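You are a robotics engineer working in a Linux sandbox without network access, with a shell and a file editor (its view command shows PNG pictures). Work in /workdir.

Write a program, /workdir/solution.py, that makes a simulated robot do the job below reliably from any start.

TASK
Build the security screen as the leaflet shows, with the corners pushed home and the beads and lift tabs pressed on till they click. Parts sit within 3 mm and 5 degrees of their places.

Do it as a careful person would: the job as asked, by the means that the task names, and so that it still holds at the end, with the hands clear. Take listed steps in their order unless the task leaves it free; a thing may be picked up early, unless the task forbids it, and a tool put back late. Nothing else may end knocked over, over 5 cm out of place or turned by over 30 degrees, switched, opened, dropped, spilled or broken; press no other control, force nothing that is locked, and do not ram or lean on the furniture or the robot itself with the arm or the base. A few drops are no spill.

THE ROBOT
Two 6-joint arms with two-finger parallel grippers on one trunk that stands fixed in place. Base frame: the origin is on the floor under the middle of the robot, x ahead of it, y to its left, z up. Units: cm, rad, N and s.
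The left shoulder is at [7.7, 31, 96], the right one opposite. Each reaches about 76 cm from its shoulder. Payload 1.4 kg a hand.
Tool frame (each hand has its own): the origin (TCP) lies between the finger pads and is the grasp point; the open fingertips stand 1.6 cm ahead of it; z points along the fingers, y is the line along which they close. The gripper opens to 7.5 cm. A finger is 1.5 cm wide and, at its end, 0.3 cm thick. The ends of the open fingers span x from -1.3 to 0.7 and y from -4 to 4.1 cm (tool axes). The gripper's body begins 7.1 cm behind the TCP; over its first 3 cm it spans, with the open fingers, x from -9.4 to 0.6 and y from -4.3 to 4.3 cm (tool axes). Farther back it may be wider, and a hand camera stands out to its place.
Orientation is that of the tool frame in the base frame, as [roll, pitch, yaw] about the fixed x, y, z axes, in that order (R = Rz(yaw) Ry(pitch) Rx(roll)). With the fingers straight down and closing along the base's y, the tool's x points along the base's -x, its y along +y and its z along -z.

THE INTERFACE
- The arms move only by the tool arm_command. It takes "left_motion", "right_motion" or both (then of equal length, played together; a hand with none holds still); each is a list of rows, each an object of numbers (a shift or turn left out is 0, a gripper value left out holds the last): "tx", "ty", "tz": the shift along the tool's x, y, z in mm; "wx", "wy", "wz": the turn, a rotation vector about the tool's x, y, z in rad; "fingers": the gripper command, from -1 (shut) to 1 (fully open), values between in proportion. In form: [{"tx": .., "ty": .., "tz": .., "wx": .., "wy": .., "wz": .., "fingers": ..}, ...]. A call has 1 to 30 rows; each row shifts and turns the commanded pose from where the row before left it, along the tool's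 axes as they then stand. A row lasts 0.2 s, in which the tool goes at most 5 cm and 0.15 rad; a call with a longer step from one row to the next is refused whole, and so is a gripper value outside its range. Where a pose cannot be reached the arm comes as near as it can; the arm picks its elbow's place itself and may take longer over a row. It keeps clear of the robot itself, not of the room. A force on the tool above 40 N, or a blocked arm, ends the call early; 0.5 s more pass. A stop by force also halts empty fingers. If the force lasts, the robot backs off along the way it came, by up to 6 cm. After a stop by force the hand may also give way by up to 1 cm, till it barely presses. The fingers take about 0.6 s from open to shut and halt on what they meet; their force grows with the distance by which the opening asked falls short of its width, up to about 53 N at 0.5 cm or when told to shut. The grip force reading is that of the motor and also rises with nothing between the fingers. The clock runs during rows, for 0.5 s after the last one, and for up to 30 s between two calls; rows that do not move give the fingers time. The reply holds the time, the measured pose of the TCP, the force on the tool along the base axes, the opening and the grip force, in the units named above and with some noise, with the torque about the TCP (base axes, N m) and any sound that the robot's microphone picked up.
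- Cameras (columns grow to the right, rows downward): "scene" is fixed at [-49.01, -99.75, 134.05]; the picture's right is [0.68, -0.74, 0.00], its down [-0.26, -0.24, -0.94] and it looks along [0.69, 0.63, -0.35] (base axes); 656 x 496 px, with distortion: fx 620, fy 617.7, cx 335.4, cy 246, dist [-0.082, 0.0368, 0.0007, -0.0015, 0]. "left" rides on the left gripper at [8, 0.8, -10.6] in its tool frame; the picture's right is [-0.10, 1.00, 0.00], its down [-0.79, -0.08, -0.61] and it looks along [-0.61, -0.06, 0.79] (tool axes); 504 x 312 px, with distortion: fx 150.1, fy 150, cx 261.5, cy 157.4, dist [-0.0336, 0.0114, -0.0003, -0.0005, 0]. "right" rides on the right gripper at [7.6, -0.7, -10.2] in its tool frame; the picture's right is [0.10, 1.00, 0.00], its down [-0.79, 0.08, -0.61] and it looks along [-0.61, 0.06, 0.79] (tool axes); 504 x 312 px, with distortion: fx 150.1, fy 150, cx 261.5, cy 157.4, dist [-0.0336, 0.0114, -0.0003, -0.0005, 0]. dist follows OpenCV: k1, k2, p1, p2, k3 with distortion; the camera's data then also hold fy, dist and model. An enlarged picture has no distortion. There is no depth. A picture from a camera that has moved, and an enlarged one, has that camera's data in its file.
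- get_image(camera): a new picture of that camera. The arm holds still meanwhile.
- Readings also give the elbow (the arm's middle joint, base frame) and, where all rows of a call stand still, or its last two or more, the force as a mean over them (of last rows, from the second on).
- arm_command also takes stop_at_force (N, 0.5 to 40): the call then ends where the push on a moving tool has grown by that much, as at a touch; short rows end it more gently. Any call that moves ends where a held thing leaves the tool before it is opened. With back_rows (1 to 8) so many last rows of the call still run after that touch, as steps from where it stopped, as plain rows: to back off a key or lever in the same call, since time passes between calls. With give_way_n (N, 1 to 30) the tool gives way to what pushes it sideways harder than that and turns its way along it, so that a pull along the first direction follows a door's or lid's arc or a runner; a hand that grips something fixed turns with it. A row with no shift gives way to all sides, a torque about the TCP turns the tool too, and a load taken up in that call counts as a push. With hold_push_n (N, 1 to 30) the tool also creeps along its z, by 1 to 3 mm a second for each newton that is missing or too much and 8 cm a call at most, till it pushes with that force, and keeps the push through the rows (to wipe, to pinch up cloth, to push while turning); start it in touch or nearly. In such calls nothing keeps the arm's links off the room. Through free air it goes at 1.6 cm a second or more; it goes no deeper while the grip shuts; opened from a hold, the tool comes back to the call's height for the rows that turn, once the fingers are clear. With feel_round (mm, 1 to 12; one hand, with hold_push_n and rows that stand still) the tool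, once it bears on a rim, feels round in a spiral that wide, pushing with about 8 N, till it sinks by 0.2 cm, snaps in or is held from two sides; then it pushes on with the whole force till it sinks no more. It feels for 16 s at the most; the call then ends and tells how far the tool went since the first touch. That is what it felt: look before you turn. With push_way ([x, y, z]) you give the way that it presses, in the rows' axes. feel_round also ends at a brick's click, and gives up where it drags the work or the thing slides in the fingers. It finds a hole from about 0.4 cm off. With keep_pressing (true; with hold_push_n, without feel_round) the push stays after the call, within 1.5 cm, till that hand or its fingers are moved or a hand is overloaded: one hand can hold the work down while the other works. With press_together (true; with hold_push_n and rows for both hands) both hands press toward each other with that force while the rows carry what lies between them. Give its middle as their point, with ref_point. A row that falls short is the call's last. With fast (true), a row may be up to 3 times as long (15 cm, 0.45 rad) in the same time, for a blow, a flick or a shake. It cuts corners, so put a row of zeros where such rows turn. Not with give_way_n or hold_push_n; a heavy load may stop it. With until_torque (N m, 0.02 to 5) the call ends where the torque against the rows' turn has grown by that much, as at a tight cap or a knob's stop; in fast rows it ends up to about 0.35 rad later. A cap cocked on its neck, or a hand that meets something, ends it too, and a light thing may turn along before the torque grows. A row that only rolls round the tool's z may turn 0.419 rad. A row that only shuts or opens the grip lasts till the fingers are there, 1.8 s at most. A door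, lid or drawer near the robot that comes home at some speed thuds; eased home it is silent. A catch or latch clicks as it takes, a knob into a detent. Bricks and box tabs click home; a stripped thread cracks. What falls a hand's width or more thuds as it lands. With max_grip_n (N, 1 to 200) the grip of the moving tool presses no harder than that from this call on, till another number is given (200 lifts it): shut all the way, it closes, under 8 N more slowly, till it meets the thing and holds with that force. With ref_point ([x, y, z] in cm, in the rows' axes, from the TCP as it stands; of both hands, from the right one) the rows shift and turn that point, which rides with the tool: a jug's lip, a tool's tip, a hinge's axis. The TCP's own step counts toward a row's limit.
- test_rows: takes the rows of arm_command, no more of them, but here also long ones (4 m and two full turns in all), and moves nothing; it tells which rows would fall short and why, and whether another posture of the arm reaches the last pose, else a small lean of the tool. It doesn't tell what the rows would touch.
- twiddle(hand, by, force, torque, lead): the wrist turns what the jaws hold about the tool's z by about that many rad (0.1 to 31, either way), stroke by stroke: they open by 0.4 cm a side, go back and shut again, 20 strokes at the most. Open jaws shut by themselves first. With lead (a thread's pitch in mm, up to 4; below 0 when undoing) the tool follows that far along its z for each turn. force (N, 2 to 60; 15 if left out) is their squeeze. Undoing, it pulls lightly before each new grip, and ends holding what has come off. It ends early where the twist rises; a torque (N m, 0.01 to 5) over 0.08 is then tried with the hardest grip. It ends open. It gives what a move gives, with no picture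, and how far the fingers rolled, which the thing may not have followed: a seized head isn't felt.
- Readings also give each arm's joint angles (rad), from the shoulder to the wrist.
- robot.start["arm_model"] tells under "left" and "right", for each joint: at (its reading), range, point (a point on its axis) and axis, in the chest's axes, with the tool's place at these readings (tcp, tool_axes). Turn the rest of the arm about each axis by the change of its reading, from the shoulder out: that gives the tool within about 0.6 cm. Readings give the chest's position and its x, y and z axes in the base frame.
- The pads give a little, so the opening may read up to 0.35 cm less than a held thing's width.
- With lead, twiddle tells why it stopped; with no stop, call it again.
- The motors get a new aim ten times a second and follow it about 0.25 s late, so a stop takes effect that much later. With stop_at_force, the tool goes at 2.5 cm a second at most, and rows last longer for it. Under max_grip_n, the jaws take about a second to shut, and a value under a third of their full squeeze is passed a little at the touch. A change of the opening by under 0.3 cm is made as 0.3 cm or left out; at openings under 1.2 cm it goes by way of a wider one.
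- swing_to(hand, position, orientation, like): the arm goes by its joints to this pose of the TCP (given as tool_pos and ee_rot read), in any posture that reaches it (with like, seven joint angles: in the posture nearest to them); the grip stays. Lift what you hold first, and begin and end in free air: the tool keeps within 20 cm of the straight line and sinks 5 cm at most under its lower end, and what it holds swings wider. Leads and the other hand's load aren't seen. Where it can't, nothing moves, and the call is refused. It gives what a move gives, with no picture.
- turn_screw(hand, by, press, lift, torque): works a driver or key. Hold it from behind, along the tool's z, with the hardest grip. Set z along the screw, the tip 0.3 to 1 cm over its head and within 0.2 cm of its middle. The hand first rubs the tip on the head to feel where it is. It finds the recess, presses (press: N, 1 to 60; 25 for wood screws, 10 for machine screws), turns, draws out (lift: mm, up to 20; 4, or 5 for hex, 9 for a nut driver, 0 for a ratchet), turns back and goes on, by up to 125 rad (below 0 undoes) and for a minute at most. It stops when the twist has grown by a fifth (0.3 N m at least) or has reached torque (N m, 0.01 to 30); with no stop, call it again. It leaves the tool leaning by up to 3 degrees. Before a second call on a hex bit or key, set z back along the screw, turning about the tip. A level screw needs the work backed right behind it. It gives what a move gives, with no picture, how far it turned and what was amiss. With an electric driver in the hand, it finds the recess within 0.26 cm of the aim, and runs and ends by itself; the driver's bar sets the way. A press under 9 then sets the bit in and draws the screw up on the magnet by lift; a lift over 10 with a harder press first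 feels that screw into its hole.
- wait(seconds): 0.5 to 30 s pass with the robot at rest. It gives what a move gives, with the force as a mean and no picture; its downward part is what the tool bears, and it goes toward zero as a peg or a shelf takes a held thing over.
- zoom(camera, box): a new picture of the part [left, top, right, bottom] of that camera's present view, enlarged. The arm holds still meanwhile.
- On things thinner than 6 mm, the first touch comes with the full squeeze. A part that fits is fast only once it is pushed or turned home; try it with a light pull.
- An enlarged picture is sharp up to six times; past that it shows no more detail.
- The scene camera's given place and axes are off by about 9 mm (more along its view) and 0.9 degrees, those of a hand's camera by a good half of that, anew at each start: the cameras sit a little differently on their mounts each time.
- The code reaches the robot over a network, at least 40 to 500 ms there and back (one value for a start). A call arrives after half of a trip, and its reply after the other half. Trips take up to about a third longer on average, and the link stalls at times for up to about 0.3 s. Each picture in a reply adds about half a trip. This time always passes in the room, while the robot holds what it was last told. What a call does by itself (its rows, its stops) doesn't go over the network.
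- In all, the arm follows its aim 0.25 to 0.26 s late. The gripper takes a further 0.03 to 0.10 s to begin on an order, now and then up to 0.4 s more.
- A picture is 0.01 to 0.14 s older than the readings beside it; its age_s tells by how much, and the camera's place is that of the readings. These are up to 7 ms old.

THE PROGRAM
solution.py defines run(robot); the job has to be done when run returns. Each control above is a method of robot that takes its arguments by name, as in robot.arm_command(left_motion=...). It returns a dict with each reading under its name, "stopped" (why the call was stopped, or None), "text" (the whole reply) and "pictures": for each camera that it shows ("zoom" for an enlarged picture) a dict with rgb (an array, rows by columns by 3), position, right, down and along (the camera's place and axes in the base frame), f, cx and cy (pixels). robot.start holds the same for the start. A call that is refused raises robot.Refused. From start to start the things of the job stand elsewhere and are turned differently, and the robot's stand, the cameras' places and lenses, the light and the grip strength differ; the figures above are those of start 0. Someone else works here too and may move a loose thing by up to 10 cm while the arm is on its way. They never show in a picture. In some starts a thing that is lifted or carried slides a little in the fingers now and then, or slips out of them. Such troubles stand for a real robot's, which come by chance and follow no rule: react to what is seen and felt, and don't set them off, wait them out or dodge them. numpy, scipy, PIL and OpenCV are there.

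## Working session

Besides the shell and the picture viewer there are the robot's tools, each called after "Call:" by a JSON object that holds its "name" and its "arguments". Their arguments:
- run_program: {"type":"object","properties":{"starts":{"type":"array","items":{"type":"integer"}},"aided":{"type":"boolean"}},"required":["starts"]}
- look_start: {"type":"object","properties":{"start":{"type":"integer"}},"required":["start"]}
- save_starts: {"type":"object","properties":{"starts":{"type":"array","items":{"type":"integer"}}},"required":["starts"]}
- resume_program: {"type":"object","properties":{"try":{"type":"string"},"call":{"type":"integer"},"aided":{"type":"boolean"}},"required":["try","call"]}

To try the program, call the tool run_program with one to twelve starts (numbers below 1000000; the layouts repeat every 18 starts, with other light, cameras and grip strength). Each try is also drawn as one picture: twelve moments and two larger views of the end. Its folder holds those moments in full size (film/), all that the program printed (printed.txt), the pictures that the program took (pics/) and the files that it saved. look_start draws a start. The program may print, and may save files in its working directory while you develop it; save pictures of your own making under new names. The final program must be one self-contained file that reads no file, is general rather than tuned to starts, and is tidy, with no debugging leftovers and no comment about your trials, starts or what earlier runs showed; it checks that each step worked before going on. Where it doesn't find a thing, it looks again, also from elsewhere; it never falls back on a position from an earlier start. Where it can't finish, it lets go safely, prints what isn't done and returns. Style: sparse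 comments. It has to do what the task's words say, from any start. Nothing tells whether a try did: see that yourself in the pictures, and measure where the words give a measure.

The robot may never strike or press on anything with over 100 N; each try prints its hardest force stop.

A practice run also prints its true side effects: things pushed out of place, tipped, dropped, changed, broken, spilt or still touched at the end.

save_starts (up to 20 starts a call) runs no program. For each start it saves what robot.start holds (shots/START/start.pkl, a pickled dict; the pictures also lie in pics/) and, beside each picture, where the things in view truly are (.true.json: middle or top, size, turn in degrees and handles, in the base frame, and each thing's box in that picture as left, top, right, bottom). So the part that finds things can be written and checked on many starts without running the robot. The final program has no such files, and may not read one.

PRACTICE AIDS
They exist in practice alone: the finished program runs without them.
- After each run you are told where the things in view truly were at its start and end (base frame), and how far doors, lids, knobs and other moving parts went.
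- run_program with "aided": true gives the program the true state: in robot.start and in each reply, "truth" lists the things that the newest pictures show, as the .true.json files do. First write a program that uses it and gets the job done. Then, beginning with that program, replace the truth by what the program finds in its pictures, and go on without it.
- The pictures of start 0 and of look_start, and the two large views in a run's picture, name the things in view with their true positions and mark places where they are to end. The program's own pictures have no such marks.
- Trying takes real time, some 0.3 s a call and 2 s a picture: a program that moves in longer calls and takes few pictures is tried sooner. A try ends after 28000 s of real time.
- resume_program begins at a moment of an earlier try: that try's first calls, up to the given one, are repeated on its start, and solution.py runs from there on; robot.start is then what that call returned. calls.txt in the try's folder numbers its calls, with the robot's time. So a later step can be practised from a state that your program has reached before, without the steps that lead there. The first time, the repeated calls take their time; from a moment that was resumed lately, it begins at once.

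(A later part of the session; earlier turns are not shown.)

```bash
cd /workdir && cat src/d_edges.py src/f_world.py
```

```text
# ---------------------------------------------------------------- matching shapes to pictures

TABLE, WHITE, GREY, BLACK, BROWN, BLUE, WOOD, MESH, PAPER, UNKNOWN = range(10)
PAINT = {"studded rail": WHITE, "top rail": WHITE, "short rail": WHITE, "corner": GREY, "short bead": BLACK,
         "black bead": BLACK, "brown bead": BROWN, "tab": BLUE, "fence": WOOD, "stand": WOOD, "mesh": MESH,
         "leaflet": PAPER, "finger": BLACK}
OPPONENT = np.array([[1 / 3, 1 / 3, 1 / 3], [1, -1, 0], [0, -1, 1]], np.float32)
NOMINAL = np.log(np.array([(70, 100, 75), (190, 190, 170), (85, 88, 85), (28, 28, 28), (110, 60, 30), (30, 65, 130),
                           (170, 125, 60), (58, 63, 62), (150, 140, 105), (70, 100, 75)]) + 8.0) @ OPPONENT.T


class Body:
    """A shape placed relative to its parent: the room (None) or a hand. Its riders go along when it is moved."""

    def __init__(self, name, rel, shape=None, parent=None):
        self.name, self.rel, self.parent = name, rel, parent
        self.shape = shape or SHAPES[name]
        self.paint = PAINT.get(name, UNKNOWN)
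        self.slot, self.riders = None, []

    @property
    def T(self):
        return self.rel if self.parent is None else self.parent.T @ self.rel

    @property
    def group(self):
        return [self] + self.riders

    @property
    def points(self):
        return apply(self.T, self.shape.points)

    @property
    def middle(self):
        return apply(self.T, self.shape.middle)


class Picture:
    def __init__(self, data):
        rgb = cv2.GaussianBlur(data["rgb"].astype(np.float32), (0, 0), 0.6)
        self.rgb = rgb
        self.f, self.centre = data["f"], np.array([data["cx"], data["cy"]])
        self.size = np.array(rgb.shape[1::-1])
        u, _, v = np.linalg.svd(np.c_[data["right"], data["down"], data["along"]])
        self.given = pose(data["position"], u @ v)

    def pixels(self, local):
        return local[..., :2] / np.maximum(local[..., 2:], 0.1) * self.f + self.centre

    def rays(self, pixels):
        xy = (pixels - self.centre) / self.f
        return np.concatenate([xy, np.ones(xy.shape[:-1] + (1,))], -1)

    def shows(self, pixels, margin=0):
        return ((pixels >= margin) & (pixels <= self.size - 1 - margin)).all(-1)

    def sample(self, pixels, image=None):
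        grid = pixels.reshape(len(pixels), -1, 2).astype(np.float32)
        values = cv2.remap(self.rgb if image is None else image, grid, None, cv2.INTER_LINEAR,
                           borderMode=cv2.BORDER_REPLICATE)
        return values.reshape(pixels.shape[:-1] + (-1,))

    def tones(self, rgb):
        return np.log(rgb + 8) @ OPPONENT.T


def trace(camera, rays, bodies, grow=0.0):
    """Depth and index of the first body on each ray (camera axes, unit depth); index -1 for none."""
    depth, first = np.full(len(rays), np.inf), np.full(len(rays), -1)
    for index, body in enumerate(bodies):
        seen = inv(camera) @ body.T
        eye = inv(seen)[:3, 3]
        for solid in body.shape.solids:
            local = apply(seen, solid.points)
            if local[:, 2].max() <= 0:
                continue
            near = slice(None)
            if local[:, 2].min() > 0.1:
                xy = local[:, :2] / local[:, 2:]
                spare = 2 * max(grow, 0) / local[:, 2].min()
                (x0, y0), (x1, y1) = xy.min(0) - spare, xy.max(0) + spare
                near = np.flatnonzero((rays[:, 0] > x0) & (rays[:, 0] < x1) & (rays[:, 1] > y0) & (rays[:, 1] < y1))
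                if not len(near):
                    continue
            entry = solid.entry(eye, rays[near] @ seen[:3, :3], grow)
            first[near] = np.where(entry < depth[near], index, first[near])
            depth[near] = np.minimum(entry, depth[near])
    return depth, first


def segments(picture, camera, bodies, length=14):
    """The bodies' edges cut into pieces of about that many pixels: ends (body, camera axes), body and edge."""
    own, local, owner, edge = [], [], [], []
    for index, body in enumerate(bodies):
        seen = inv(camera) @ body.T
        edges = body.shape.edges
        ends = apply(seen, edges)
        span = norm(edges[:, 1] - edges[:, 0]) * picture.f / np.maximum(ends[..., 2].mean(1), 8)
        span = np.minimum(span, norm(np.diff(picture.pixels(ends), axis=1)[:, 0]))
        count = np.ceil(span / length).astype(int)
        which = np.repeat(np.arange(len(edges)), count)
        step = np.arange(len(which)) - (np.cumsum(count) - count)[which]
        share = (step[:, None] + [0.1, 0.9]) / count[which, None]
        own.append(edges[which, :1] + share[..., None] * (edges[which, 1:] - edges[which, :1]))
        local.append(apply(seen, own[-1]))
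        owner.append(np.full(len(which), index))
        edge.append(which + 200 * index)
    return [np.concatenate(column) for column in (own, local, owner, edge)]


class Matches:
    """The pieces of edge that a picture should show, and the places across them where it does show one."""

    def __init__(self, picture, camera, bodies, screens):
        self.picture, self.bodies = picture, bodies
        own, local, owner, edge = segments(picture, camera, bodies)
        pixels = picture.pixels(local)
        length = norm(pixels[:, 1] - pixels[:, 0])
        keep = np.flatnonzero((local[..., 2] > 3).all(1) & picture.shows(pixels, 3).all(1) & (length > 3))
        depth, _ = trace(camera, picture.rays(pixels[keep]).reshape(-1, 3), bodies + screens, -0.01)
        keep = keep[(depth.reshape(-1, 2) > local[keep, :, 2]).all(1)]
        normal = unit((pixels[keep, 1] - pixels[keep, 0])[:, ::-1] * [1, -1])
        beside = pixels[keep].mean(1)[:, None] + normal[:, None] * np.array([[-1.5], [1.5]])
        _, first = trace(camera, picture.rays(beside).reshape(-1, 3), bodies + screens)
        paints = np.array([b.paint for b in bodies + screens] + [TABLE])[first].reshape(-1, 2)
        known = (paints != UNKNOWN).all(1)
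        keep, self.normal, self.paints = keep[known], normal[known], paints[known]
        self.point, self.owner, self.ends = own[keep].mean(1), owner[keep], pixels[keep]
        lattice = (self.paints == MESH).any(1) & (picture.f > 10 * local[keep, 0, 2])
        self.outline = (self.paints[:, 0] != self.paints[:, 1]) & ~lattice
        self.weight = np.minimum(length[keep] / 11, 1) / (1 + np.bincount(edge[keep])[edge[keep]] / 4)
        self.place = self.trust = np.zeros((len(keep), 1))

    def search(self, reach):
        if not len(self.point):
            return self
        offsets = np.arange(-reach - 3, reach + 4)
        line = self.ends[:, :1] + np.linspace(0, 1, 7)[:, None] * (self.ends[:, 1:] - self.ends[:, :1])
        profile = self.picture.sample(line[:, :, None] + offsets[:, None] * self.normal[:, None, None]).mean(1)
        slope = norm(profile[:, 2:] - profile[:, :-2]) / 2
        before, peak, after = slope[:, 1:-3], slope[:, 2:-2], slope[:, 3:-1]
        shift = np.clip((before - after) / np.minimum(2 * (before + after - 2 * peak), -1e-6), -0.5, 0.5)
        tones = self.picture.tones(profile)
        change = (tones[:, 5:-1] - tones[:, 1:-5]) * [1, 2, 2]
        strength = norm(change) ** 2
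        trust = ((peak >= before) & (peak > after)) * strength / (strength + 0.04)
        expected = (NOMINAL[self.paints[:, 1]] - NOMINAL[self.paints[:, 0]]) * [1, 2, 2]
        agree = np.clip(0.3 + (unit(change) * unit(expected)[:, None]).sum(-1), 0.01, 1)
        trust *= np.where(self.outline[:, None], agree, 0.3)
        best = np.argsort(-trust, axis=1)[:, :5]
        self.trust = np.take_along_axis(trust, best, 1)
        middle = (self.ends.mean(1) * self.normal).sum(1)
        self.place = np.take_along_axis(offsets[3:-3] + shift, best, 1) + middle[:, None]
        return self

    def project(self, camera):
        """Updates the points' places in the base frame, the pixels gained per cm there, and the pixels off."""
        poses = np.array([b.T for b in self.bodies])[self.owner]
        self.world = np.einsum("nij,nj->ni", poses[:, :3, :3], self.point) + poses[:, :3, 3]
        local = apply(inv(camera), self.world)
        self.off = self.place - (self.picture.pixels(local) * self.normal).sum(1)[:, None]
        gain = np.c_[self.normal, -(self.normal * local[:, :2]).sum(1) / local[:, 2]] * self.picture.f / local[:, 2:]
        self.gain = gain @ camera[:3, :3].T
        self.floor = np.hypot(0.9, 0.025 * norm(gain))
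        return self

    def twist_gain(self, T):
        return np.c_[self.gain, np.cross(self.world - T[:3, 3], self.gain)]

    def residuals(self, blur):
        """Pixels off, and the support (0 to 1) that the picture gives to each piece within that blur."""
        chance = self.trust * np.exp(-0.5 * (self.off / blur[:, None]) ** 2)
        chance *= (self.outline | (blur < 2.5 * self.floor))[:, None]
        total = chance.sum(1)
        return (chance * self.off).sum(1) / (total + 1e-9), total / (total + 0.1)


# ---------------------------------------------------------------- what is known about the bench

def resting(body, T, level=TOP):
    """The pose in which a body let go at T comes to lie at that level."""
    axis = np.argmax(abs(T[2, :3]))
    up = T[:3, axis] * np.sign(T[2, axis])
    R = rot(unit(np.cross(up, UP)) * np.arccos(min(up[2], 1))) @ T[:3, :3]
    position = apply(T, body.shape.middle) - R @ body.shape.middle
    return pose((*position[:2], level - (body.shape.points @ R[2]).min()), R)


class World:
    """One Gaussian estimate of both arms' errors and of every body's pose, corrected by each picture."""

    def __init__(self, robot):
        self.robot = robot
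        self.hands = self.left, self.right = Hand(robot, "left"), Hand(robot, "right")
        size = len(ARM_SPREAD)
        self.left.slot, self.right.slot = slice(0, size), slice(size, 2 * size)
        # In the middle posture the joints' offsets turn the tool, but don't shift it.
        spread = np.diag(ARM_SPREAD)
        spread[BASE, OFFSET] = -self.left.chain.jacobian(MID_POSTURE)[:3] * ARM_SPREAD[OFFSET]
        self.cov = np.kron(np.eye(2), spread @ spread.T)
        self.bodies = []
        self.pictures = []
        self.leads = []

    def other(self, hand):
        return self.right if hand is self.left else self.left

    def named(self, *names):
        return [b for b in self.bodies if b.name in names]

    def add(self, body):
        taken = {b.slot.start for b in self.bodies}
        start = next(index for index in itertools.count(self.right.slot.stop, 6) if index not in taken)
        body.slot = slice(start, start + 6)
        self.cov = np.pad(self.cov, (0, max(0, start + 6 - len(self.cov))))
        self.place(body, body.T)
        self.bodies.append(body)
        return body

    def spot(self, hand, bodies, shift, turn):
        """Adds bodies that were placed by way of that hand's camera, and so share its errors."""
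        for body in bodies:
            self.add(body)
        ray = bodies[0].T[:3, 3] - hand.camera[:3, 3]
        twist, link = np.diag([0, 0, 0, 0, 0, 1.0]), np.eye(len(self.cov))
        twist[:3] = (np.eye(3) - np.outer(ray, UP) / ray[2]) @ np.c_[np.eye(3), np.cross(np.eye(3), bodies[0].T[:3, 3]).T]
        twist = twist @ hand.sensitivity()[1]
        for body in bodies:
            link[body.slot, hand.slot] = np.kron(np.eye(2), body.T[:3, :3].T) @ twist
        self.cov = link @ self.cov @ link.T
        self.doubt(bodies, shift, turn)

    def forget(self, body):
        self.bodies.remove(body)
        self.leads.append((body.paint, body.middle))

    def doubt(self, bodies, shift, turn, lying=True):
        """Allows for the bodies having moved as one. Lying bodies can only slide and spin."""
        spread = np.diag([shift, shift, 0, 0, 0, turn] if lying else [shift] * 3 + [turn] * 3)
        centre = bodies[0].parent.T[:3, 3] if bodies[0].parent else np.mean([b.middle for b in bodies], axis=0)
        effect = np.zeros((len(self.cov), 6))
        for body in bodies:
            lever = np.eye(6)
            lever[:3, 3:] = np.cross(np.eye(3), body.T[:3, 3] - centre).T
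            effect[body.slot] = np.kron(np.eye(2), body.T[:3, :3].T) @ lever @ spread
        self.cov += effect @ effect.T

    def loosen(self, bodies, shift, turn):
        """Allows for loosely joined bodies having moved, together and each for itself."""
        for some in [bodies] + [[body] for body in bodies]:
            self.doubt(some, shift, turn)

    def tie(self, bodies, measure, wanted, spread):
        """Takes in that a measure of those bodies' poses has the wanted values, within that spread."""
        value = measure()
        J = np.zeros((len(value), len(self.cov)))
        for body in bodies:
            kept = body.rel
            for index, step in enumerate(1e-4 * np.eye(6), body.slot.start):
                body.rel = kept @ nudged(np.eye(4), step)
                J[:, index] = (measure() - value) / 1e-4
            body.rel = kept
        gain = self.cov @ J.T @ np.linalg.inv(J @ self.cov @ J.T + np.diag(spread) ** 2)
        self.cov -= gain @ J @ self.cov
        self.correct(self.state(), gain @ (wanted - value))

    def state(self):
        return [h.error.copy() for h in self.hands], [b.rel for b in self.bodies]

    def correct(self, state, step):
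        for hand, error in zip(self.hands, state[0]):
            hand.error = error + step[hand.slot]
            hand.update()
        for body, place in zip(self.bodies, state[1]):
            body.rel = place @ nudged(np.eye(4), step[body.slot])

    def saved(self):
        return self.bodies[:], self.state(), self.cov.copy()

    def restore(self, saved):
        self.bodies, self.cov = saved[0][:], saved[2].copy()
        self.correct(saved[1], np.zeros(len(self.cov)))

    def place(self, body, T, parent=None):
        body.rel, body.parent = T if parent is None else inv(parent.T) @ T, parent
        self.cov[body.slot], self.cov[:, body.slot] = 0, 0

    def hold(self, hand, body):
        hand.held = body
        for member in body.group:
            self.place(member, member.T, hand)
        self.loosen(body.group, 0.09, 0.015)

    def let_go(self, hand, level=TOP):
        body, hand.held = hand.held, None
        for member in body.group:
            self.place(member, resting(member, member.T, level))
        self.loosen(body.group, 0.15, 0.02)
        body.riders = []

    def screens(self, hand):
        other = self.other(hand)
        return hand.covers + other.covers + [hand.palm, other.palm, other.boom]

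    def shoot(self, hand, points=None, most=3.6):
        """A picture from the hand's camera, enlarged to show those points."""
        lens = self.robot.start["pictures"][hand.side]
        size = np.array(lens["rgb"].shape[1::-1], float)
        low, high = np.zeros(2), size
        if points is not None:
            local = apply(inv(hand.camera), points)
            xy = local[:, :2] / np.maximum(local[:, 2:], 1)
            square = np.minimum((xy ** 2).sum(1, keepdims=True), 3)
            bent = xy * (1 + lens["dist"][0] * square + lens["dist"][1] * square ** 2)
            pixels = np.clip(bent * lens["f"] + [lens["cx"], lens["cy"]], 0, size)
            span = size * np.clip(((np.ptp(pixels, axis=0) + 24) / size).max(), 1 / most, 1)
            low = np.clip((pixels.min(0) + pixels.max(0) - span) / 2, 0, size - span)
            high = low + span
        return self.zoom(hand, np.r_[low, high])

    def zoom(self, hand, corners):
        reply = self.robot.zoom(camera=hand.side, box=[int(round(v)) for v in corners])
        return Picture(reply["pictures"]["zoom"])

    def look(self, hand, *subjects, wide=True):
        self.pictures = [self.shoot(hand, points) for points in [None] * wide + list(subjects)]
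        if self.bodies:
            self.fit(hand, self.pictures)

    def age(self):
        """The arms' unexplained slack fades as they move."""
        for hand in self.hands:
            keep = np.exp(-norm(hand.q - hand.looked_from) / 0.5)
            index = np.arange(len(self.cov))[hand.slot][SLACK]
            self.cov[index] *= keep
            self.cov[:, index] *= keep
            self.cov[index, index] += (1.02 - keep ** 2) * ARM_SPREAD[SLACK] ** 2
            hand.error[SLACK] *= keep
            hand.looked_from = hand.q
            hand.update()

    def jacobian(self, hand, matches, sensitivity):
        J = np.zeros((len(matches.point), len(self.cov)))
        J[:, hand.slot] = -matches.twist_gain(ORIGIN) @ sensitivity[hand][1]
        for index in np.unique(matches.owner):
            body, rows = matches.bodies[index], matches.owner == index
            if body.slot:
                J[rows, body.slot] = matches.twist_gain(body.T)[rows] @ np.kron(np.eye(2), body.T[:3, :3])
            if body.parent:
                J[rows, body.parent.slot] += matches.twist_gain(ORIGIN)[rows] @ sensitivity[body.parent][0]
        return J

    def fit(self, hand, pictures, bodies=None, screens=None):
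        self.age()
        bodies = self.bodies if bodies is None else bodies
        screens = self.screens(hand) if screens is None else screens
        state = self.state()
        sensitivity = {h: h.sensitivity() for h in self.hands if h is hand or h.held}
        step, identity = np.zeros(len(self.cov)), np.eye(len(self.cov))
        for stage in ((1.3, 1.0, 0.8, 0.6), (0.45, 0.33, 0.25, 0.18), (0.12, 0.06, 0, 0)):
            found = []
            for picture in pictures:
                matches = Matches(picture, hand.camera, bodies, screens).project(hand.camera)
                J = self.jacobian(hand, matches, sensitivity)
                spread = np.clip(np.sqrt(np.abs((J @ self.cov * J).sum(1))), 2, 25)
                found.append((matches.search(int(min(2.2 * stage[0] * spread.max(initial=0), 45)) + 4), J, spread))
            for share in stage:
                H, g = np.zeros_like(self.cov), np.zeros(len(self.cov))
                for matches, J, spread in found:
                    blur = np.maximum(matches.project(hand.camera).floor, share * spread)
                    off, support = matches.residuals(blur)
                    weight = support * matches.weight / blur ** 2 * (2 if share else 1)
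                    H += J.T @ (J * weight[:, None])
                    g += J.T @ (weight * off)
                step = self.cov @ np.linalg.solve(identity + H @ self.cov, g + H @ step)
                self.correct(state, step)
        cov = np.linalg.solve(identity + self.cov @ H, self.cov)
        self.cov = (cov + cov.T) / 2

    def agreement(self, hand, pictures, bodies):
        """How far (0 to 1) the pictures bear out the bodies' edges in the worst direction, how much edge they
        should show, and the weight of the evidence."""
        screens = [b for b in self.bodies if b not in bodies] + self.screens(hand)
        seen, borne, amount, evidence = np.zeros((3, 3)), np.zeros((3, 3)), 0.0, 0.0
        centre = pose(np.mean([b.middle for b in bodies], axis=0))
        size = max(norm(b.points - centre[:3, 3]).max() for b in bodies)
        for picture in pictures:
            matches = Matches(picture, hand.camera, bodies, screens).search(5).project(hand.camera)
            support = matches.residuals(matches.floor)[1]
            J = matches.twist_gain(centre)[:, [0, 1, 5]] / norm(matches.gain)[:, None] * [1, 1, 2 / size]
            weight = matches.weight * (matches.outline | (support > 0.5))
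            seen += J.T @ (J * weight[:, None])
            borne += J.T @ (J * (weight * support)[:, None])
            amount += weight.sum()
            evidence += matches.weight @ (support - 0.15 - 0.25 * matches.outline)
        mean = np.trace(borne) / (np.trace(seen) + 1e-6)
        worst = np.linalg.eigvals(np.linalg.solve(seen + 0.5 * np.eye(3), borne + 0.5 * mean * np.eye(3))).real.min()
        return worst, amount, evidence

    def strays(self, hand):
        """The bodies of which the last wide picture shows little where it should show their outline."""
        matches = Matches(self.pictures[0], hand.camera, self.bodies, self.screens(hand) + [ROBOT])
        support = matches.search(5).project(hand.camera).residuals(np.hypot(matches.floor, 0.2 * norm(matches.gain)))[1]
        weight = matches.weight * matches.outline * (unit(hand.camera[:3, 3] - matches.world)[:, 2] > 0.55)
        shown, due = (np.bincount(matches.owner, weight * share, len(self.bodies)) for share in (support, 1))
        return [body for body, some, most in zip(self.bodies, shown, due) if some < 0.35 * most - 0.6]

    def refit(self, hand, bodies, spread, lying):
        """Fits the last pictures again with more freedom for those bodies, and keeps the better result."""
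        saved, before = self.saved(), self.agreement(hand, self.pictures, bodies)[2]
        self.doubt(bodies, spread, spread / 6, lying)
        self.fit(hand, self.pictures)
        if self.agreement(hand, self.pictures, bodies)[2] < before:
            self.restore(saved)

    def calibrate_camera(self, hand):
        """Finds the camera's place on the hand from the outline of the fingers."""
        for width, most in ((3.0, 1.0), (3.0, 2.0), (5.0, 3.6), (OPEN, 3.6)):
            if abs(hand.width - width) > 0.3:
                hand.set_width(width)
            fingers = [Body("finger", cover.rel, FINGERS[s], hand) for s, cover in zip((-1, 1), hand.covers)]
            cuff = Body("cuff", np.eye(4), Shape(box((-10, 1), (-8, 8), (-9, -3.2), False)), hand)
            self.pictures = [self.shoot(hand, apply(hand.T, [(0, 0, 0)]), most)]
            self.fit(hand, self.pictures, fingers, [cuff])
```

```bash
cd /workdir && cat src/h_grips.py src/i_handle.py
```

```text
# ---------------------------------------------------------------- grips

X_AXIS, Y_AXIS = np.eye(3)[:2]
RAILS = ("studded rail", "top rail", "short rail")
BEADS = ("short bead", "black bead", "brown bead")
LOOSE = RAILS + BEADS + ("corner", "tab")
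FIXTURES = ("fence", "stand", "leaflet")
TILTS = np.array([-25, -15, -7, 0, 7, 14, 21, 28, 35, 41]) * DEG
HOVER = 3.5
CLEAR = 0.2


class Grip:
    """A tool pose, relative to a body, at which the jaws close on it."""

    def __init__(self, rel, width, cost):
        self.rel, self.width, self.cost = rel, width, cost
        self.opening = width + 1.4


def tips_at(point, rotation, height):
    """The tool pose that has the fingertips round that point, their lowest corner at that height."""
    ends = np.array([(x, y, TIP) for x in (-0.57, 0.57) for y in (-0.27, 0.27)]) @ rotation.T
    position = point - rotation @ (0, 0, TIP - 0.4)
    position[2] = TOP + height - ends[:, 2].min()
    return pose(position, rotation)


def grips_at(body, middle, axis, width, height, cost=0.0, tilts=TILTS):
    """Grips that close along an axis of a lying body."""
    across, back = body.T[:3, :3] @ axis, inv(body.T)
    headings = np.arctan2(across[1], across[0]) + np.array([-PI / 2, PI / 2])
    return [Grip(back @ tips_at(apply(body.T, middle), facing(heading, tilt), height), width, cost + 2 * tilt ** 2)
            for heading in headings for tilt in tilts]


def corner_grips(corner, axis):
    """Between the end of the tang along that axis and the face behind it."""
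    return grips_at(corner, 1.7 * axis, axis, 5.4, 0.2)


def rail_grips(rail, place, cost=0.0):
    return [grip for height, extra in ((LEDGE + 0.17, 0), (0.65, 1.5))
            for grip in grips_at(rail, (place, 0, 0), Y_AXIS, TUBE, height, cost + extra)]


def all_grips(body):
    if body.name == "corner":
        return (corner_grips(body, X_AXIS) + grips_at(body, (3.3, 0, 0), Y_AXIS, 1.56, 0.2, 3)
                + corner_grips(body, Y_AXIS) + grips_at(body, (0, 3.3, 0), X_AXIS, 1.56, 0.2, 3))
    if body.name == "tab":
        return grips_at(body, (0, 0, 0.6), X_AXIS, 2.8, 0.25)
    grips = []
    for place in (body.shape.points[:, 0].max() - 1.3) * np.array([0, -0.3, 0.3, -0.65, 0.65, -1, 1]):
        cost = 0.04 * place ** 2
        grips += rail_grips(body, place, cost) if body.name in RAILS else grips_at(body, (place, 0, 0), Y_AXIS, 1.1, 0.25, cost)
    return grips


# ---------------------------------------------------------------- taking things up and laying them down

def around(point, radius=4.0):
    return np.asarray(point) + radius * np.array([(1, 0, 0), (-1, 0, 0), (0, 1, 0), (0, -1, 0)])


def raised(T, height=HOVER):
    T = np.array(T)
    T[..., 2, 3] += height
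    return T


class Handler(Planner):
    def __init__(self, world):
        super().__init__(world)
        self.parts, self.fast = {}, set()

    @property
    def bench(self):
        """Axes at the fence's middle: x away from the robot, y along the fence."""
        fence = self.world.named("fence")[0].T
        return fence @ flat(0, 0, PI / 2 * np.sign(fence[0, 1]))

    def on_table(self, points):
        return (abs(apply(inv(self.bench), points)[..., :2] - (14, 0)) < (24, 59)).all(-1)

    def footprint(self, body, T=None):
        return self.load_dots(body, body.T if T is None else T)[:, :2]

    def in_the_way(self, dots, margin, ignore=()):
        """The groups that lie within that margin of those places on the table."""
        tree = cKDTree(dots[:, :2])
        return [b for b in self.world.bodies if b.parent is None and b not in ignore
                and tree.query(self.footprint(b))[0].min() < margin]

    def fitting(self, body, grips):
        """The grips in which only the pads touch the body's group."""
        group, keep = body.group, []
        for grip in grips:
            dots = np.vstack([HAND_BALLS, finger_dots(grip.width + 0.3)])
            if gap_to(carry((body.T @ grip.rel)[None], dots), group, 0.5)[0] > 0.1:
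                keep.append(grip)
        return keep

    def usable(self, hand, grips, T, ignore):
        """The grips that the hand can have, and rise from, with their body at T."""
        keep = []
        for opening in {grip.opening for grip in grips}:
            alike = [grip for grip in grips if grip.opening == opening]
            poses = T @ np.array([grip.rel for grip in alike])
            gaps = [self.clearance(hand, raised(poses, z), opening, ignore, partner=False) for z in (0, HOVER)]
            keep += [grip for grip, low, high in zip(alike, *gaps) if low > CLEAR and high > 0.6]
        return keep

    def effort(self, hand, grips, poses):
        """For each pose of the body and each grip, its cost, which grows towards the joints' limits."""
        room = hand.joints(np.reshape(poses, (-1, 1, 4, 4)) @ np.array([grip.rel for grip in grips]))[1]
        return np.where(room > 0.04, 0.12 / np.maximum(room, 0.04), np.inf) + [grip.cost / 2 for grip in grips]

    def best_way(self, body, hand, grips, goals, ignore=()):
        """The cost, grip and goal with which the hand best brings the body to one of the goals."""
        group = body.group
        grips = self.usable(hand, grips, body.T, group + list(ignore))
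        ways = [(np.inf, None, None)]
        for goal in goals:
            for grip in self.usable(hand, grips, goal, group + list(ignore)):
                ways.append((self.effort(hand, [grip], [body.T, goal]).sum(), grip, goal))
        return min(ways, key=lambda way: way[0])

    def free_places(self, body, upright=None, keep_off=None, count=1500):
        """Poses in which the body would lie clear of all else, and what each costs."""
        base = body.T if upright is None else upright
        dots = self.footprint(body, base)
        centre = dots.mean(0)
        spots = apply(self.bench, self.random.uniform((-9, -50, 0), (28, 58, 0), (count, 3)))
        turns = self.random.uniform(-PI, PI, count) * self.random.choice([0.2, 1], count)
        moves = np.array([flat(x, y, turn) @ pose((*-centre, 0)) for (x, y, _), turn in zip(spots, turns)])
        dots = dots[np.unique(np.floor(dots / 1.2), axis=0, return_index=True)[1]]
        placed = carry(moves, np.c_[dots, np.full(len(dots), TOP)])
        fine = self.on_table(placed).all(1)
        cost = 0.02 * norm(spots[:, :2] - centre)
        for other in self.world.bodies:
            if other.parent is None and other is not body:
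                gap = cKDTree(self.footprint(other)).query(placed[..., :2], distance_upper_bound=12)[0].min(1)
                fine &= gap > (7 if other.name in ("mesh", "leaflet") else 2.6)
                cost += 3 / (gap + 0.1) ** 2
        if keep_off is not None:
            fine &= cKDTree(keep_off[:, :2]).query(placed[..., :2])[0].min(1) > 3.8
        cost += 6 * (cKDTree(self.reserved[:, :2]).query(placed[..., :2])[0].min(1) < 3.8)
        return (moves @ base)[fine], cost[fine]

    def relay(self, body, wanted, keep_off=None):
        """Lays the body somewhere free, if possible where one of the wanted (hand, grips) can take it."""
        poses, cost = self.free_places(body, keep_off=keep_off)
        group, grips = body.group, self.fitting(body, all_grips(body))
        onward = np.min([self.effort(hand, some, poses).min(1) for hand, some in wanted], axis=0)
        central = 12 + 0.3 * norm(apply(inv(self.bench), poses[:, :3, 3])[:, :2])
        choices = []
        for hand in self.world.hands:
            now = self.usable(hand, grips, body.T, group)
            if now:
                total = cost + np.minimum(onward, central)
                total += (self.effort(hand, now, poses) + self.effort(hand, now, body.T)).min(1)
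                choices += [(total[i], i, hand, now) for i in np.argsort(total)[:25] if total[i] < np.inf]
        fallback = None
        for _, i, hand, now in sorted(choices, key=lambda choice: choice[0]):
            grip = self.best_way(body, hand, now, [poses[i]])[1]
            if grip and (onward[i] > central[i] or any(self.usable(h, some, poses[i], group) for h, some in wanted)):
                fallback = hand, grip, poses[i]
                break
            fallback = fallback or grip and (hand, grip, poses[i])
        if not fallback:
            return self.uncover(body, grips)
        hand, grip, goal = fallback
        self.pick(hand, body, grip)
        self.put(hand, goal)

    def uncover(self, body, grips):
        raise Failed("the %s can't be gripped where it lies" % body.name)

    def take(self, body, goals, grips=None, hands=None, ignore=()):
        """Gets the body into a hand that can bring it to one of the goals, by way of the table if need be."""
        group = body.group
        grips = self.fitting(body, grips or all_grips(body))
        hands = hands or self.world.hands
        for _ in range(4):
            (_, grip, goal), hand = min(((self.best_way(body, h, grips, goals, ignore), h) for h in hands),
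                                        key=lambda way: way[0][0])
            if grip:
                self.pick(hand, body, grip)
                return hand, goal
            wanted = [(h, self.usable(h, grips, goal, group + list(ignore))) for h in hands for goal in goals]
            wanted = [(h, some) for h, some in wanted if some]
            if not wanted:
                break
            self.relay(body, wanted, self.footprint(body, goals[0]))
        raise Failed("no grip brings the %s to its place" % body.name)

    def clear(self, dots, ignore=()):
        """Moves loose parts off those places."""
        for _ in range(10):
            loose = [b for b in self.in_the_way(dots, 2.6, ignore) if b.name not in FIXTURES + ("mesh",)]
            if not loose:
                return
            body = min(loose, key=lambda b: b.middle[0])
            self.relay(body, [(self.world.left, self.fitting(body, all_grips(body)))], dots)
        raise Failed("the work place can't be cleared")

    def inspect(self, hand, bodies, *subjects, wide=True):
        """Looks, and makes sure that those bodies are where they are taken to be."""
        world, known, lost = self.world, [body.rel for body in bodies], []
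        world.look(hand, *subjects, wide=wide)
        for body, before in zip(bodies, known):
            lying = body.name != "mesh" and (body.parent is None or body.points[:, 2].min() < TOP + 0.6)
            for spread in (0.3, 0.9, 0.3, 0):
                score, amount, _ = world.agreement(hand, world.pictures, [body])
                steady = norm(between(before, body.rel) * [1, 1, 1, 4, 4, 4]) < 0.25
                if amount < 2 or not spread or steady and score > 0.55:
                    break
                before = body.rel
                world.refit(hand, [body], spread, lying)
            if score < 0.35 and amount >= 2:
                lost.append(body)
        strays = world.strays(hand) if wide and world.bodies else []
        for body in lost + [b for b in strays if b not in [*bodies, *self.parts.values()] and b.name in LOOSE]:
            world.forget(body)
        if lost:
            raise Failed("the %s is not where it was" % lost[0].name)

    def pick(self, hand, body, grip, lift=HOVER):
        self.travel(hand, raised(body.T @ grip.rel), grip.opening)
        self.world.doubt(body.group, 0.25, 0.025)
        self.inspect(hand, [body], around(apply(body.T @ grip.rel, (0, 0, 1)), 5))
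        T = body.T @ grip.rel
        hand.line(raised(T, 2))
        hand.settle(raised(T, 2), 0.25, 2)
        hand.glide(raised(T, 0.05))
        if hand.settle(T, 0.1, 4) > 0.35:
            raise Failed("the fingers met something at the %s" % body.name)
        self.close_on(hand, body, grip.width)
        self.world.look(hand, around(apply(hand.T, (0, 0, 1)), 6), wide=False)
        if lift:
            hand.line(raised(hand.T, lift), 1.0)

    def close_on(self, hand, body, width):
        hand.set_width(0)
        if not -0.4 < hand.width - width < 0.2:
            hand.set_width(width + 1.4)
            raise Failed("the fingers missed the %s" % body.name)
        self.world.hold(hand, body)
        hand.grip_width = hand.width

    def bring(self, hand, goal, height=HOVER, others=()):
        """Carries the held body to above that pose, and sees how it sits in the fingers there."""
        body = hand.held
        self.travel(hand, raised(goal @ inv(body.rel), height))
        if abs(hand.width - hand.grip_width) > 0.3:
            raise Failed("the %s slipped from the fingers" % body.name)
        self.world.doubt(body.group, 0.08, 0.01, lying=False)
        self.inspect(hand, [body, *others], np.vstack([around(apply(hand.T, (0, 0, 1)) - z * UP, 6) for z in (0, height)]))

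    def lower(self, hand, goal, within=0.12):
        T = goal @ inv(hand.held.rel)
        hand.line(raised(T, 1.8))
        hand.glide(raised(T, 0.05))
        if hand.settle(T, within, 4) > 0.6:
            raise Failed("the %s met something on its way down" % hand.held.name)

    def release(self, hand, level=TOP, spare=1.4, others=()):
        body = hand.held
        hand.set_width(hand.width + spare)
        self.world.let_go(hand, level)
        hand.line(raised(hand.T), 1.2)
        self.inspect(hand, [body, *others], around(hand.T[:3, 3] - (HOVER + 1) * UP, 6))

    def put(self, hand, goal, slide=(0, 0, 0)):
        """Lays the held body down and slides it the last of the way."""
        start = shifted(goal, -np.array(slide))
        self.bring(hand, start)
        self.lower(hand, start)
        if any(slide):
            hand.line(goal @ inv(hand.held.rel), 0.3)
            hand.settle(goal @ inv(hand.held.rel), 0.08, 2)
        self.release(hand)
```

```bash
cd /workdir && cat src/k_build.py
```

```text
# ---------------------------------------------------------------- the screen

# For each seat, in the leaflet's order: the part, its pose in the screen's axes (x along the studded rail,
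# y towards the top rail), and the seat that it hangs on.
Seat = namedtuple("Seat", "part place anchor")
WIDE, TALL = LONG / 2 + SHOULDER, SHORT / 2 + SHOULDER
SEATS = {
    "bottom rail": Seat("studded rail", flat(0, -TALL, 0), None),
    "bottom left corner": Seat("corner", flat(-WIDE, -TALL, 0), "bottom rail"),
    "bottom right corner": Seat("corner", flat(WIDE, -TALL, PI / 2), "bottom rail"),
    "left rail": Seat("short rail", flat(-WIDE, 0, -PI / 2), "bottom left corner"),
    "right rail": Seat("short rail", flat(WIDE, 0, PI / 2), "bottom right corner"),
    "top rail": Seat("top rail", flat(0, TALL, PI), "right rail"),
    "top left corner": Seat("corner", flat(-WIDE, TALL, -PI / 2), "top rail"),
    "top right corner": Seat("corner", flat(WIDE, TALL, PI), "top rail"),
    "mesh": Seat("mesh", flat(0, 0, 0, LEDGE), "left rail"),
    "left bead": Seat("short bead", flat(1.6 - WIDE, 0, -PI / 2, 0.45), "left rail"),
    "right bead": Seat("short bead", flat(WIDE - 1.6, 0, PI / 2, 0.45), "right rail"),
    "bottom bead": Seat("brown bead", flat(0, 1.6 - TALL, 0, 0.45), "bottom rail"),
    "top bead": Seat("black bead", flat(0, TALL - 1.6, PI, 0.45), "top rail"),
    "left tab": Seat("tab", flat(-STUD, -TALL, 0, HEIGHT), "bottom rail"),
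    "right tab": Seat("tab", flat(STUD, -TALL, 0, HEIGHT), "bottom rail"),
}
SIDES = [seat for seat in SEATS if "rail" in seat]
CORNERS = [seat for seat in SEATS if "corner" in seat]
JOINTS = [(corner, rail) for corner in CORNERS for rail in SIDES if rail.split()[0] in corner]
OPPOSITE = dict(zip(SIDES, SIDES[::-1]))
RUN_UP = TANG + 0.8
TRIM = np.array([1.8, 1.8, 0.6, 0.09, 0.09, 0.05])


def joint_axes(corner, rail):
    """In the screen's axes: the origin at the tang's root, x along the tang."""
    start = SEATS[corner].place[:2, 3]
    way = unit(SEATS[rail].place[:2, 3] - start)
    return flat(*(start + SHOULDER * way), np.arctan2(way[1], way[0]), HEIGHT / 2)


def joints_across(rail):
    """The joints between a rail's two corners and the rails that run across it."""
    return [(corner, other) for corner, other in JOINTS if other != rail and (corner, rail) in JOINTS]


class Builder(Finder):
    @property
    def site(self):
        x, y = self.bench[:2, 3]
        return flat(max(x + 1.5, 40), y + 29, -PI / 2, TOP)

    @property
    def reserved(self):
        return apply(self.site, grid((-17, 18), (-11, 14)))

    def screen(self, seat="bottom rail"):
        """The screen's axes, as the part in that seat has them."""
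        return self.parts[seat].T @ inv(SEATS[seat].place) if seat else self.site

    def seat_of(self, seat):
        return self.screen(SEATS[seat].anchor) @ SEATS[seat].place

    def play(self, corner, rail):
        """The gap at a joint, how far the tube's mouth lies to the side of the tang's axis, and the angle."""
        axes = joint_axes(corner, rail)
        mouth = inv(self.screen(corner) @ axes) @ self.screen(rail) @ axes
        return np.array([*mouth[:2, 3], yaw_of(mouth)])

    def engaged(self, joint):
        return set(joint) <= set(self.parts) and (abs(self.play(*joint)) < (TANG - 0.4, 0.5, 0.2)).all()

    def skew(self):
        """How far the top corners are from lying square above the bottom ones."""
        a, b, c, d = (self.parts[seat].T[:3, 3] for seat in CORNERS)
        return (c + d - a - b) @ unit(b + d - a - c) / 2

    def unsettle(self, shift, turn):
        """Allows for the frame's parts having slid, as far as their joints let them."""
        plays = {joint: self.play(*joint) for joint in JOINTS if self.engaged(joint)}
        self.world.loosen([b for b in self.parts.values() if b.parent is None], shift, turn)
        for joint, (gap, _, angle) in plays.items():
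            self.world.tie([self.parts[seat] for seat in joint], lambda: self.play(*joint),
                           (max(gap, 0), 0, 0.7 * angle), (1.5 * shift, 0.04, 0.025))

    def outline(self, seats):
        return np.vstack([around(self.parts[seat].middle, 3.5) for seat in seats])

    def view_frame(self, shift=0.2):
        """Measures all that is built, from above."""
        hand, corners = self.world.left, [seat for seat in CORNERS if seat in self.parts]
        self.vantage(hand, np.vstack([part.points for part in self.parts.values()]))
        self.unsettle(shift, shift / 12)
        self.inspect(hand, list(self.parts.values()), *[self.outline([seat]) for seat in corners])

    def spare(self, seat, near):
        loose = [b for b in self.world.named(SEATS[seat].part) if b not in self.parts.values()]
        return min(loose, key=lambda b: cKDTree(near[:, :2]).query(b.middle[:2])[0]
                   + 3 * cKDTree(self.reserved[:, :2]).query(b.middle[:2])[0] - 300 * b.T[2, 2])

    def lay_rail(self, seat):
        if seat in self.parts:
            return
        rail = self.world.named(SEATS[seat].part)[0]
        screen = self.site if seat == "bottom rail" else self.screen() @ pose(RUN_UP * Y_AXIS)
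        goal = screen @ SEATS[seat].place
        area = self.footprint(rail, goal)
        if seat == "top rail":
            area = np.vstack([area, apply(self.screen(), grid((-10, 11), (-7, 12)))[:, :2]])
        self.clear(area, [rail, *self.parts.values()])
        hand, goal = self.take(rail, [goal], hands=[self.world.left])
        self.put(hand, goal)
        self.parts[seat] = rail

    def fit_corner(self, seat):
        joint = seat, SEATS[seat].anchor
        way = joint_axes(*joint)[:3, 0]
        free_tang = X_AXIS if SEATS[seat].place[:3, 1] @ way > 0.5 else Y_AXIS
        self.join(seat, joint[1], way, joint, lambda corner: corner_grips(corner, free_tang), 0.13)

    def fit_side(self, seat):
        places = -SEATS[seat].place[1, 0] * np.array([2, 0, 4])
        self.join(seat, "bottom rail", -Y_AXIS, (SEATS[seat].anchor, seat),
                  lambda rail: [g for rank, x in enumerate(places) for g in rail_grips(rail, x, 0.3 * rank)], 0.6)

    def join(self, seat, onto, way, joint, grips_on, within):
        """Makes one joint; once the part is joined at its other end too, square_up sees to it."""

        def grips(part):
            """Those with the camera over the joint are better."""
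            return [Grip(g.rel, g.width, g.cost - (SEATS[seat].place @ g.rel)[:3, 0] @ way) for g in grips_on(part)]

        for _ in range(4):
            if seat not in self.parts:
                self.line_up(seat, onto, way, grips)
            elif self.engaged(joint) and (self.play(*joint)[0] < within or all(self.engaged(j) for j in JOINTS if seat in j)):
                return
            else:
                self.seize(self.parts[seat], grips(self.parts[seat]))
            self.slide_on(seat, [onto], way, [joint])
        raise Failed("the %s does not go home" % seat)

    def fit_top(self):
        """Swings the side rails until their mouths are as far apart as the tangs, and slides the top on."""
        hand, joints = self.world.left, joints_across("top rail")
        if all(self.engaged(joint) for joint in joints):
            return
        for _ in range(4):
            self.view_frame()
            if (max(self.play(corner, "top rail")[0] for corner, _ in joints) > 0.25
                    or not all(self.engaged(joint) for joint in JOINTS if joint not in joints)):
                raise Failed("a joint has come open")
            spread = self.play(*joints[1])[1] - self.play(*joints[0])[1] - 0.05
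            if abs(spread) < 0.17 or any(self.engaged(joint) for joint in joints):
                break
            turns = {"left rail": -spread / (SHORT - 1), "right rail": spread / (SHORT - 1)}
            seat = min(turns, key=lambda s: abs(yaw_of(inv(self.screen()) @ self.screen(s)) + turns[s]))
            rail, mouth = self.parts[seat], SEATS[seat].place[1, 0]
            self.seize(rail, rail_grips(rail, 4.5 * mouth))
            pivot = pose(-mouth * (SHORT / 2 - 1) * X_AXIS)
            hand.settle(rail.T @ pivot @ flat(0, 0, turns[seat].clip(-0.03, 0.03)) @ inv(rail.rel @ pivot), 0.04, 4)
            self.release(hand)
        self.push_in("top rail")
        if not all(self.engaged(joint) for joint in joints):
            raise Failed("the top does not go on")

    def seize(self, part, grips):
        """Grips a part of the frame where it lies."""
        grip = self.best_way(part, self.world.left, grips, [part.T], list(self.parts.values()))[1]
        if not grip:
            raise Failed("the %s can't be gripped where it lies" % part.name)
        self.pick(self.world.left, part, grip, 0)

    def push_in(self, seat):
        """Pushes a rail, with its two corners, squarely towards the opposite one until that gives way too."""
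        hand, rail, joints = self.world.left, self.parts[seat], joints_across(seat)
        way, bead = SEATS[seat].place[:3, 1], self.parts.get(seat.replace("rail", "bead"))
        rail.riders = [self.parts[corner] for corner, _ in joints]
        rail.riders += [self.parts[s] for s in list(SEATS)[9:] if s in self.parts and SEATS[s].anchor == seat]
        self.seize(rail, grips_at(rail, (0, 0.58, 0), Y_AXIS, TUBE + 1.15, 0.65) if bead
                   else grips_at(rail, (0, 0, 0), Y_AXIS, TUBE, 0.65 if "mesh" in self.parts else 0.45))
        plays = np.array([self.play(*joint) for joint in joints])
        if plays[:, 0].min() > TANG + 0.1 and abs(plays[:, 1].mean()) > 0.2:
            # Dragged along the table, the rail would leave a corner behind.
            goal = shifted(hand.T, plays[:, 1].mean() * np.cross(UP, rail.T[:3, 1]))
            for T in (raised(hand.T, 0.7), raised(goal, 0.7), goal):
                hand.line(T, 0.4)
            hand.settle(goal, 0.08, 3)
        self.vantage(self.world.right, self.outline(CORNERS))
        beyond = max(self.play(*joint)[0] for joint in joints_across(OPPOSITE[seat]))
        beyond += 0.15 + abs(self.skew()) * all(self.engaged(joint) for joint in joints)
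        self.slide_on(seat, [other for _, other in joints], way, joints, beyond)

    def square_up(self):
        for _ in range(7):
            self.view_frame()
            if not all(self.engaged(joint) for joint in JOINTS):
                raise Failed("a joint has come open")
            gaps = {seat: max(self.play(*joint)[0] for joint in joints_across(seat)) for seat in SIDES}
            if max(gaps.values()) < 0.1 and abs(self.skew()) < 0.13:
                return
            homeward = (inv(self.screen()) @ self.site)[:3, 3].clip(-2, 2)
            self.push_in(max(SIDES, key=lambda s: max(gaps[s], 0.7 * gaps[OPPOSITE[s]], 0.08)
                             + 0.01 * SEATS[s].place[:3, 1] @ homeward))
        raise Failed("the frame does not close")

    def line_up(self, seat, onto, way, grips_on):
        """Sets a part down a run-up short of its seat, and grips it anew so that it lies flat."""
        hand = self.world.left

        def at(gap):
            return self.screen(onto) @ shifted(SEATS[seat].place, -gap * way)

        area = np.vstack([apply(at(gap), SHAPES[SEATS[seat].part].dots) for gap in (0, RUN_UP)])
        part = self.spare(seat, area)
        self.clear(area, [part, *self.parts.values()])
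        self.take(part, [at(RUN_UP)], hands=[hand], grips=self.usable(hand, grips_on(part), at(0), [part]))
        self.unsettle(0.15, 0.015)
        self.bring(hand, at(RUN_UP), others=[self.parts[SEATS[seat].anchor]])
        self.lower(hand, at(RUN_UP))
        self.release(hand)
        self.parts[seat] = part
        self.seize(part, grips_on(part))

    def slide_on(self, seat, onto, way, joints, beyond=0.0):
        """Slides the held part home along the table, watching how the loose parts ahead of it give way."""
        world, hand, part = self.world, self.world.left, self.parts[seat]
        watched = [self.parts[s] for s in joints[0]] if len(joints) == 1 else [part]
        trim, start = between(hand.reading_for(hand.T), hand.command), hand.T
        gaps, moved, waits, wiggle = np.array([self.play(*joint)[0] for joint in joints]), 0.0, 0, 0
        allowed, extra = gaps.max() + 1.5, beyond
        for step in range(30):
            self.unsettle(0.05 + 0.35 * abs(moved) * (gaps.min() < TANG + 0.5), 0.008)
            world.loosen(part.group, 0.04, 0.004)
            if len(joints) > 1:
                world.look(world.right, self.outline(CORNERS), self.outline(CORNERS[1::2]), wide=step == 0)
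            spots = np.vstack([around((self.screen(joint[0]) @ joint_axes(*joint))[:3, 3], 6) for joint in joints])
            self.inspect(hand, watched, spots, wide=step == 0)
            plays = np.array([self.play(*joint) for joint in joints])
            last_gaps, gaps, (gap, offset) = gaps, plays[:, 0], plays[:, :2].mean(0)
            beyond -= moved * (last_gaps.max() < 0.15)
            if gaps.max() < (0.1 if last_gaps.max() < 0.15 and step else 0.035) and beyond <= 0:
                break
            screen = nudged(self.screen(onto[0]), between(self.screen(onto[0]), self.screen(onto[-1])) / 2)
            ahead = screen[:3, :3] @ way
            if between(start, hand.T)[:3] @ ahead + gaps.max() > allowed + extra * (gaps.max() < TANG - 0.4):
                break
            side = np.cross(UP, ahead)
            miss = between(hand.T, screen @ SEATS[seat].place @ inv(part.rel))
            free = np.clip(gap - 0.7, 0, 1)
            miss[:3] = miss[2] * UP + (free * offset + (1 - free) * (len(joints) == 1) * miss[:3] @ side) * side
            stride = 0.3 if gap > TANG - 0.5 else np.clip(gap + 0.08 + beyond / 2, 0.15, 0.6)
            if gaps.min() > TANG + 0.45 or gaps.min() > TANG - 0.15 and abs(offset) > 0.25:
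                stride = gaps.min() - TANG - 0.25
            elif gaps.min() > TANG and abs(offset) > 0.07 and waits < 4:
                stride, waits = 0, waits + 1
            stuck = moved > 0.08 and gap < TANG + 0.2 and ((last_gaps - gaps < 0.4 * moved) & (gaps > 0.1)).any()
            wiggle = (-np.sign(wiggle) or 1) * stuck * (len(joints) == 1 or gap > 1)
            last, aim = hand.T, nudged(hand.T, miss + np.r_[stride * ahead + 0.08 * wiggle * side, np.zeros(3)])
            aim = nudged(aim, np.r_[np.zeros(3), 0.012 * wiggle * (len(joints) == 1) * UP])
            hand.ramp(nudged(hand.reading_for(aim), trim), 0.25)
            lag = between(hand.T, aim)
            lag[2] = max(lag[2], -0.04 * (hand.push[2] + 1.5))
            trim = np.clip(trim + 0.6 * lag, -TRIM, TRIM)
            moved = between(last, hand.T)[:3] @ ahead
        hand.line(hand.T)
        self.unsettle(0.2, 0.015)
        self.release(hand, others=[b for b in watched if b is not part])
```

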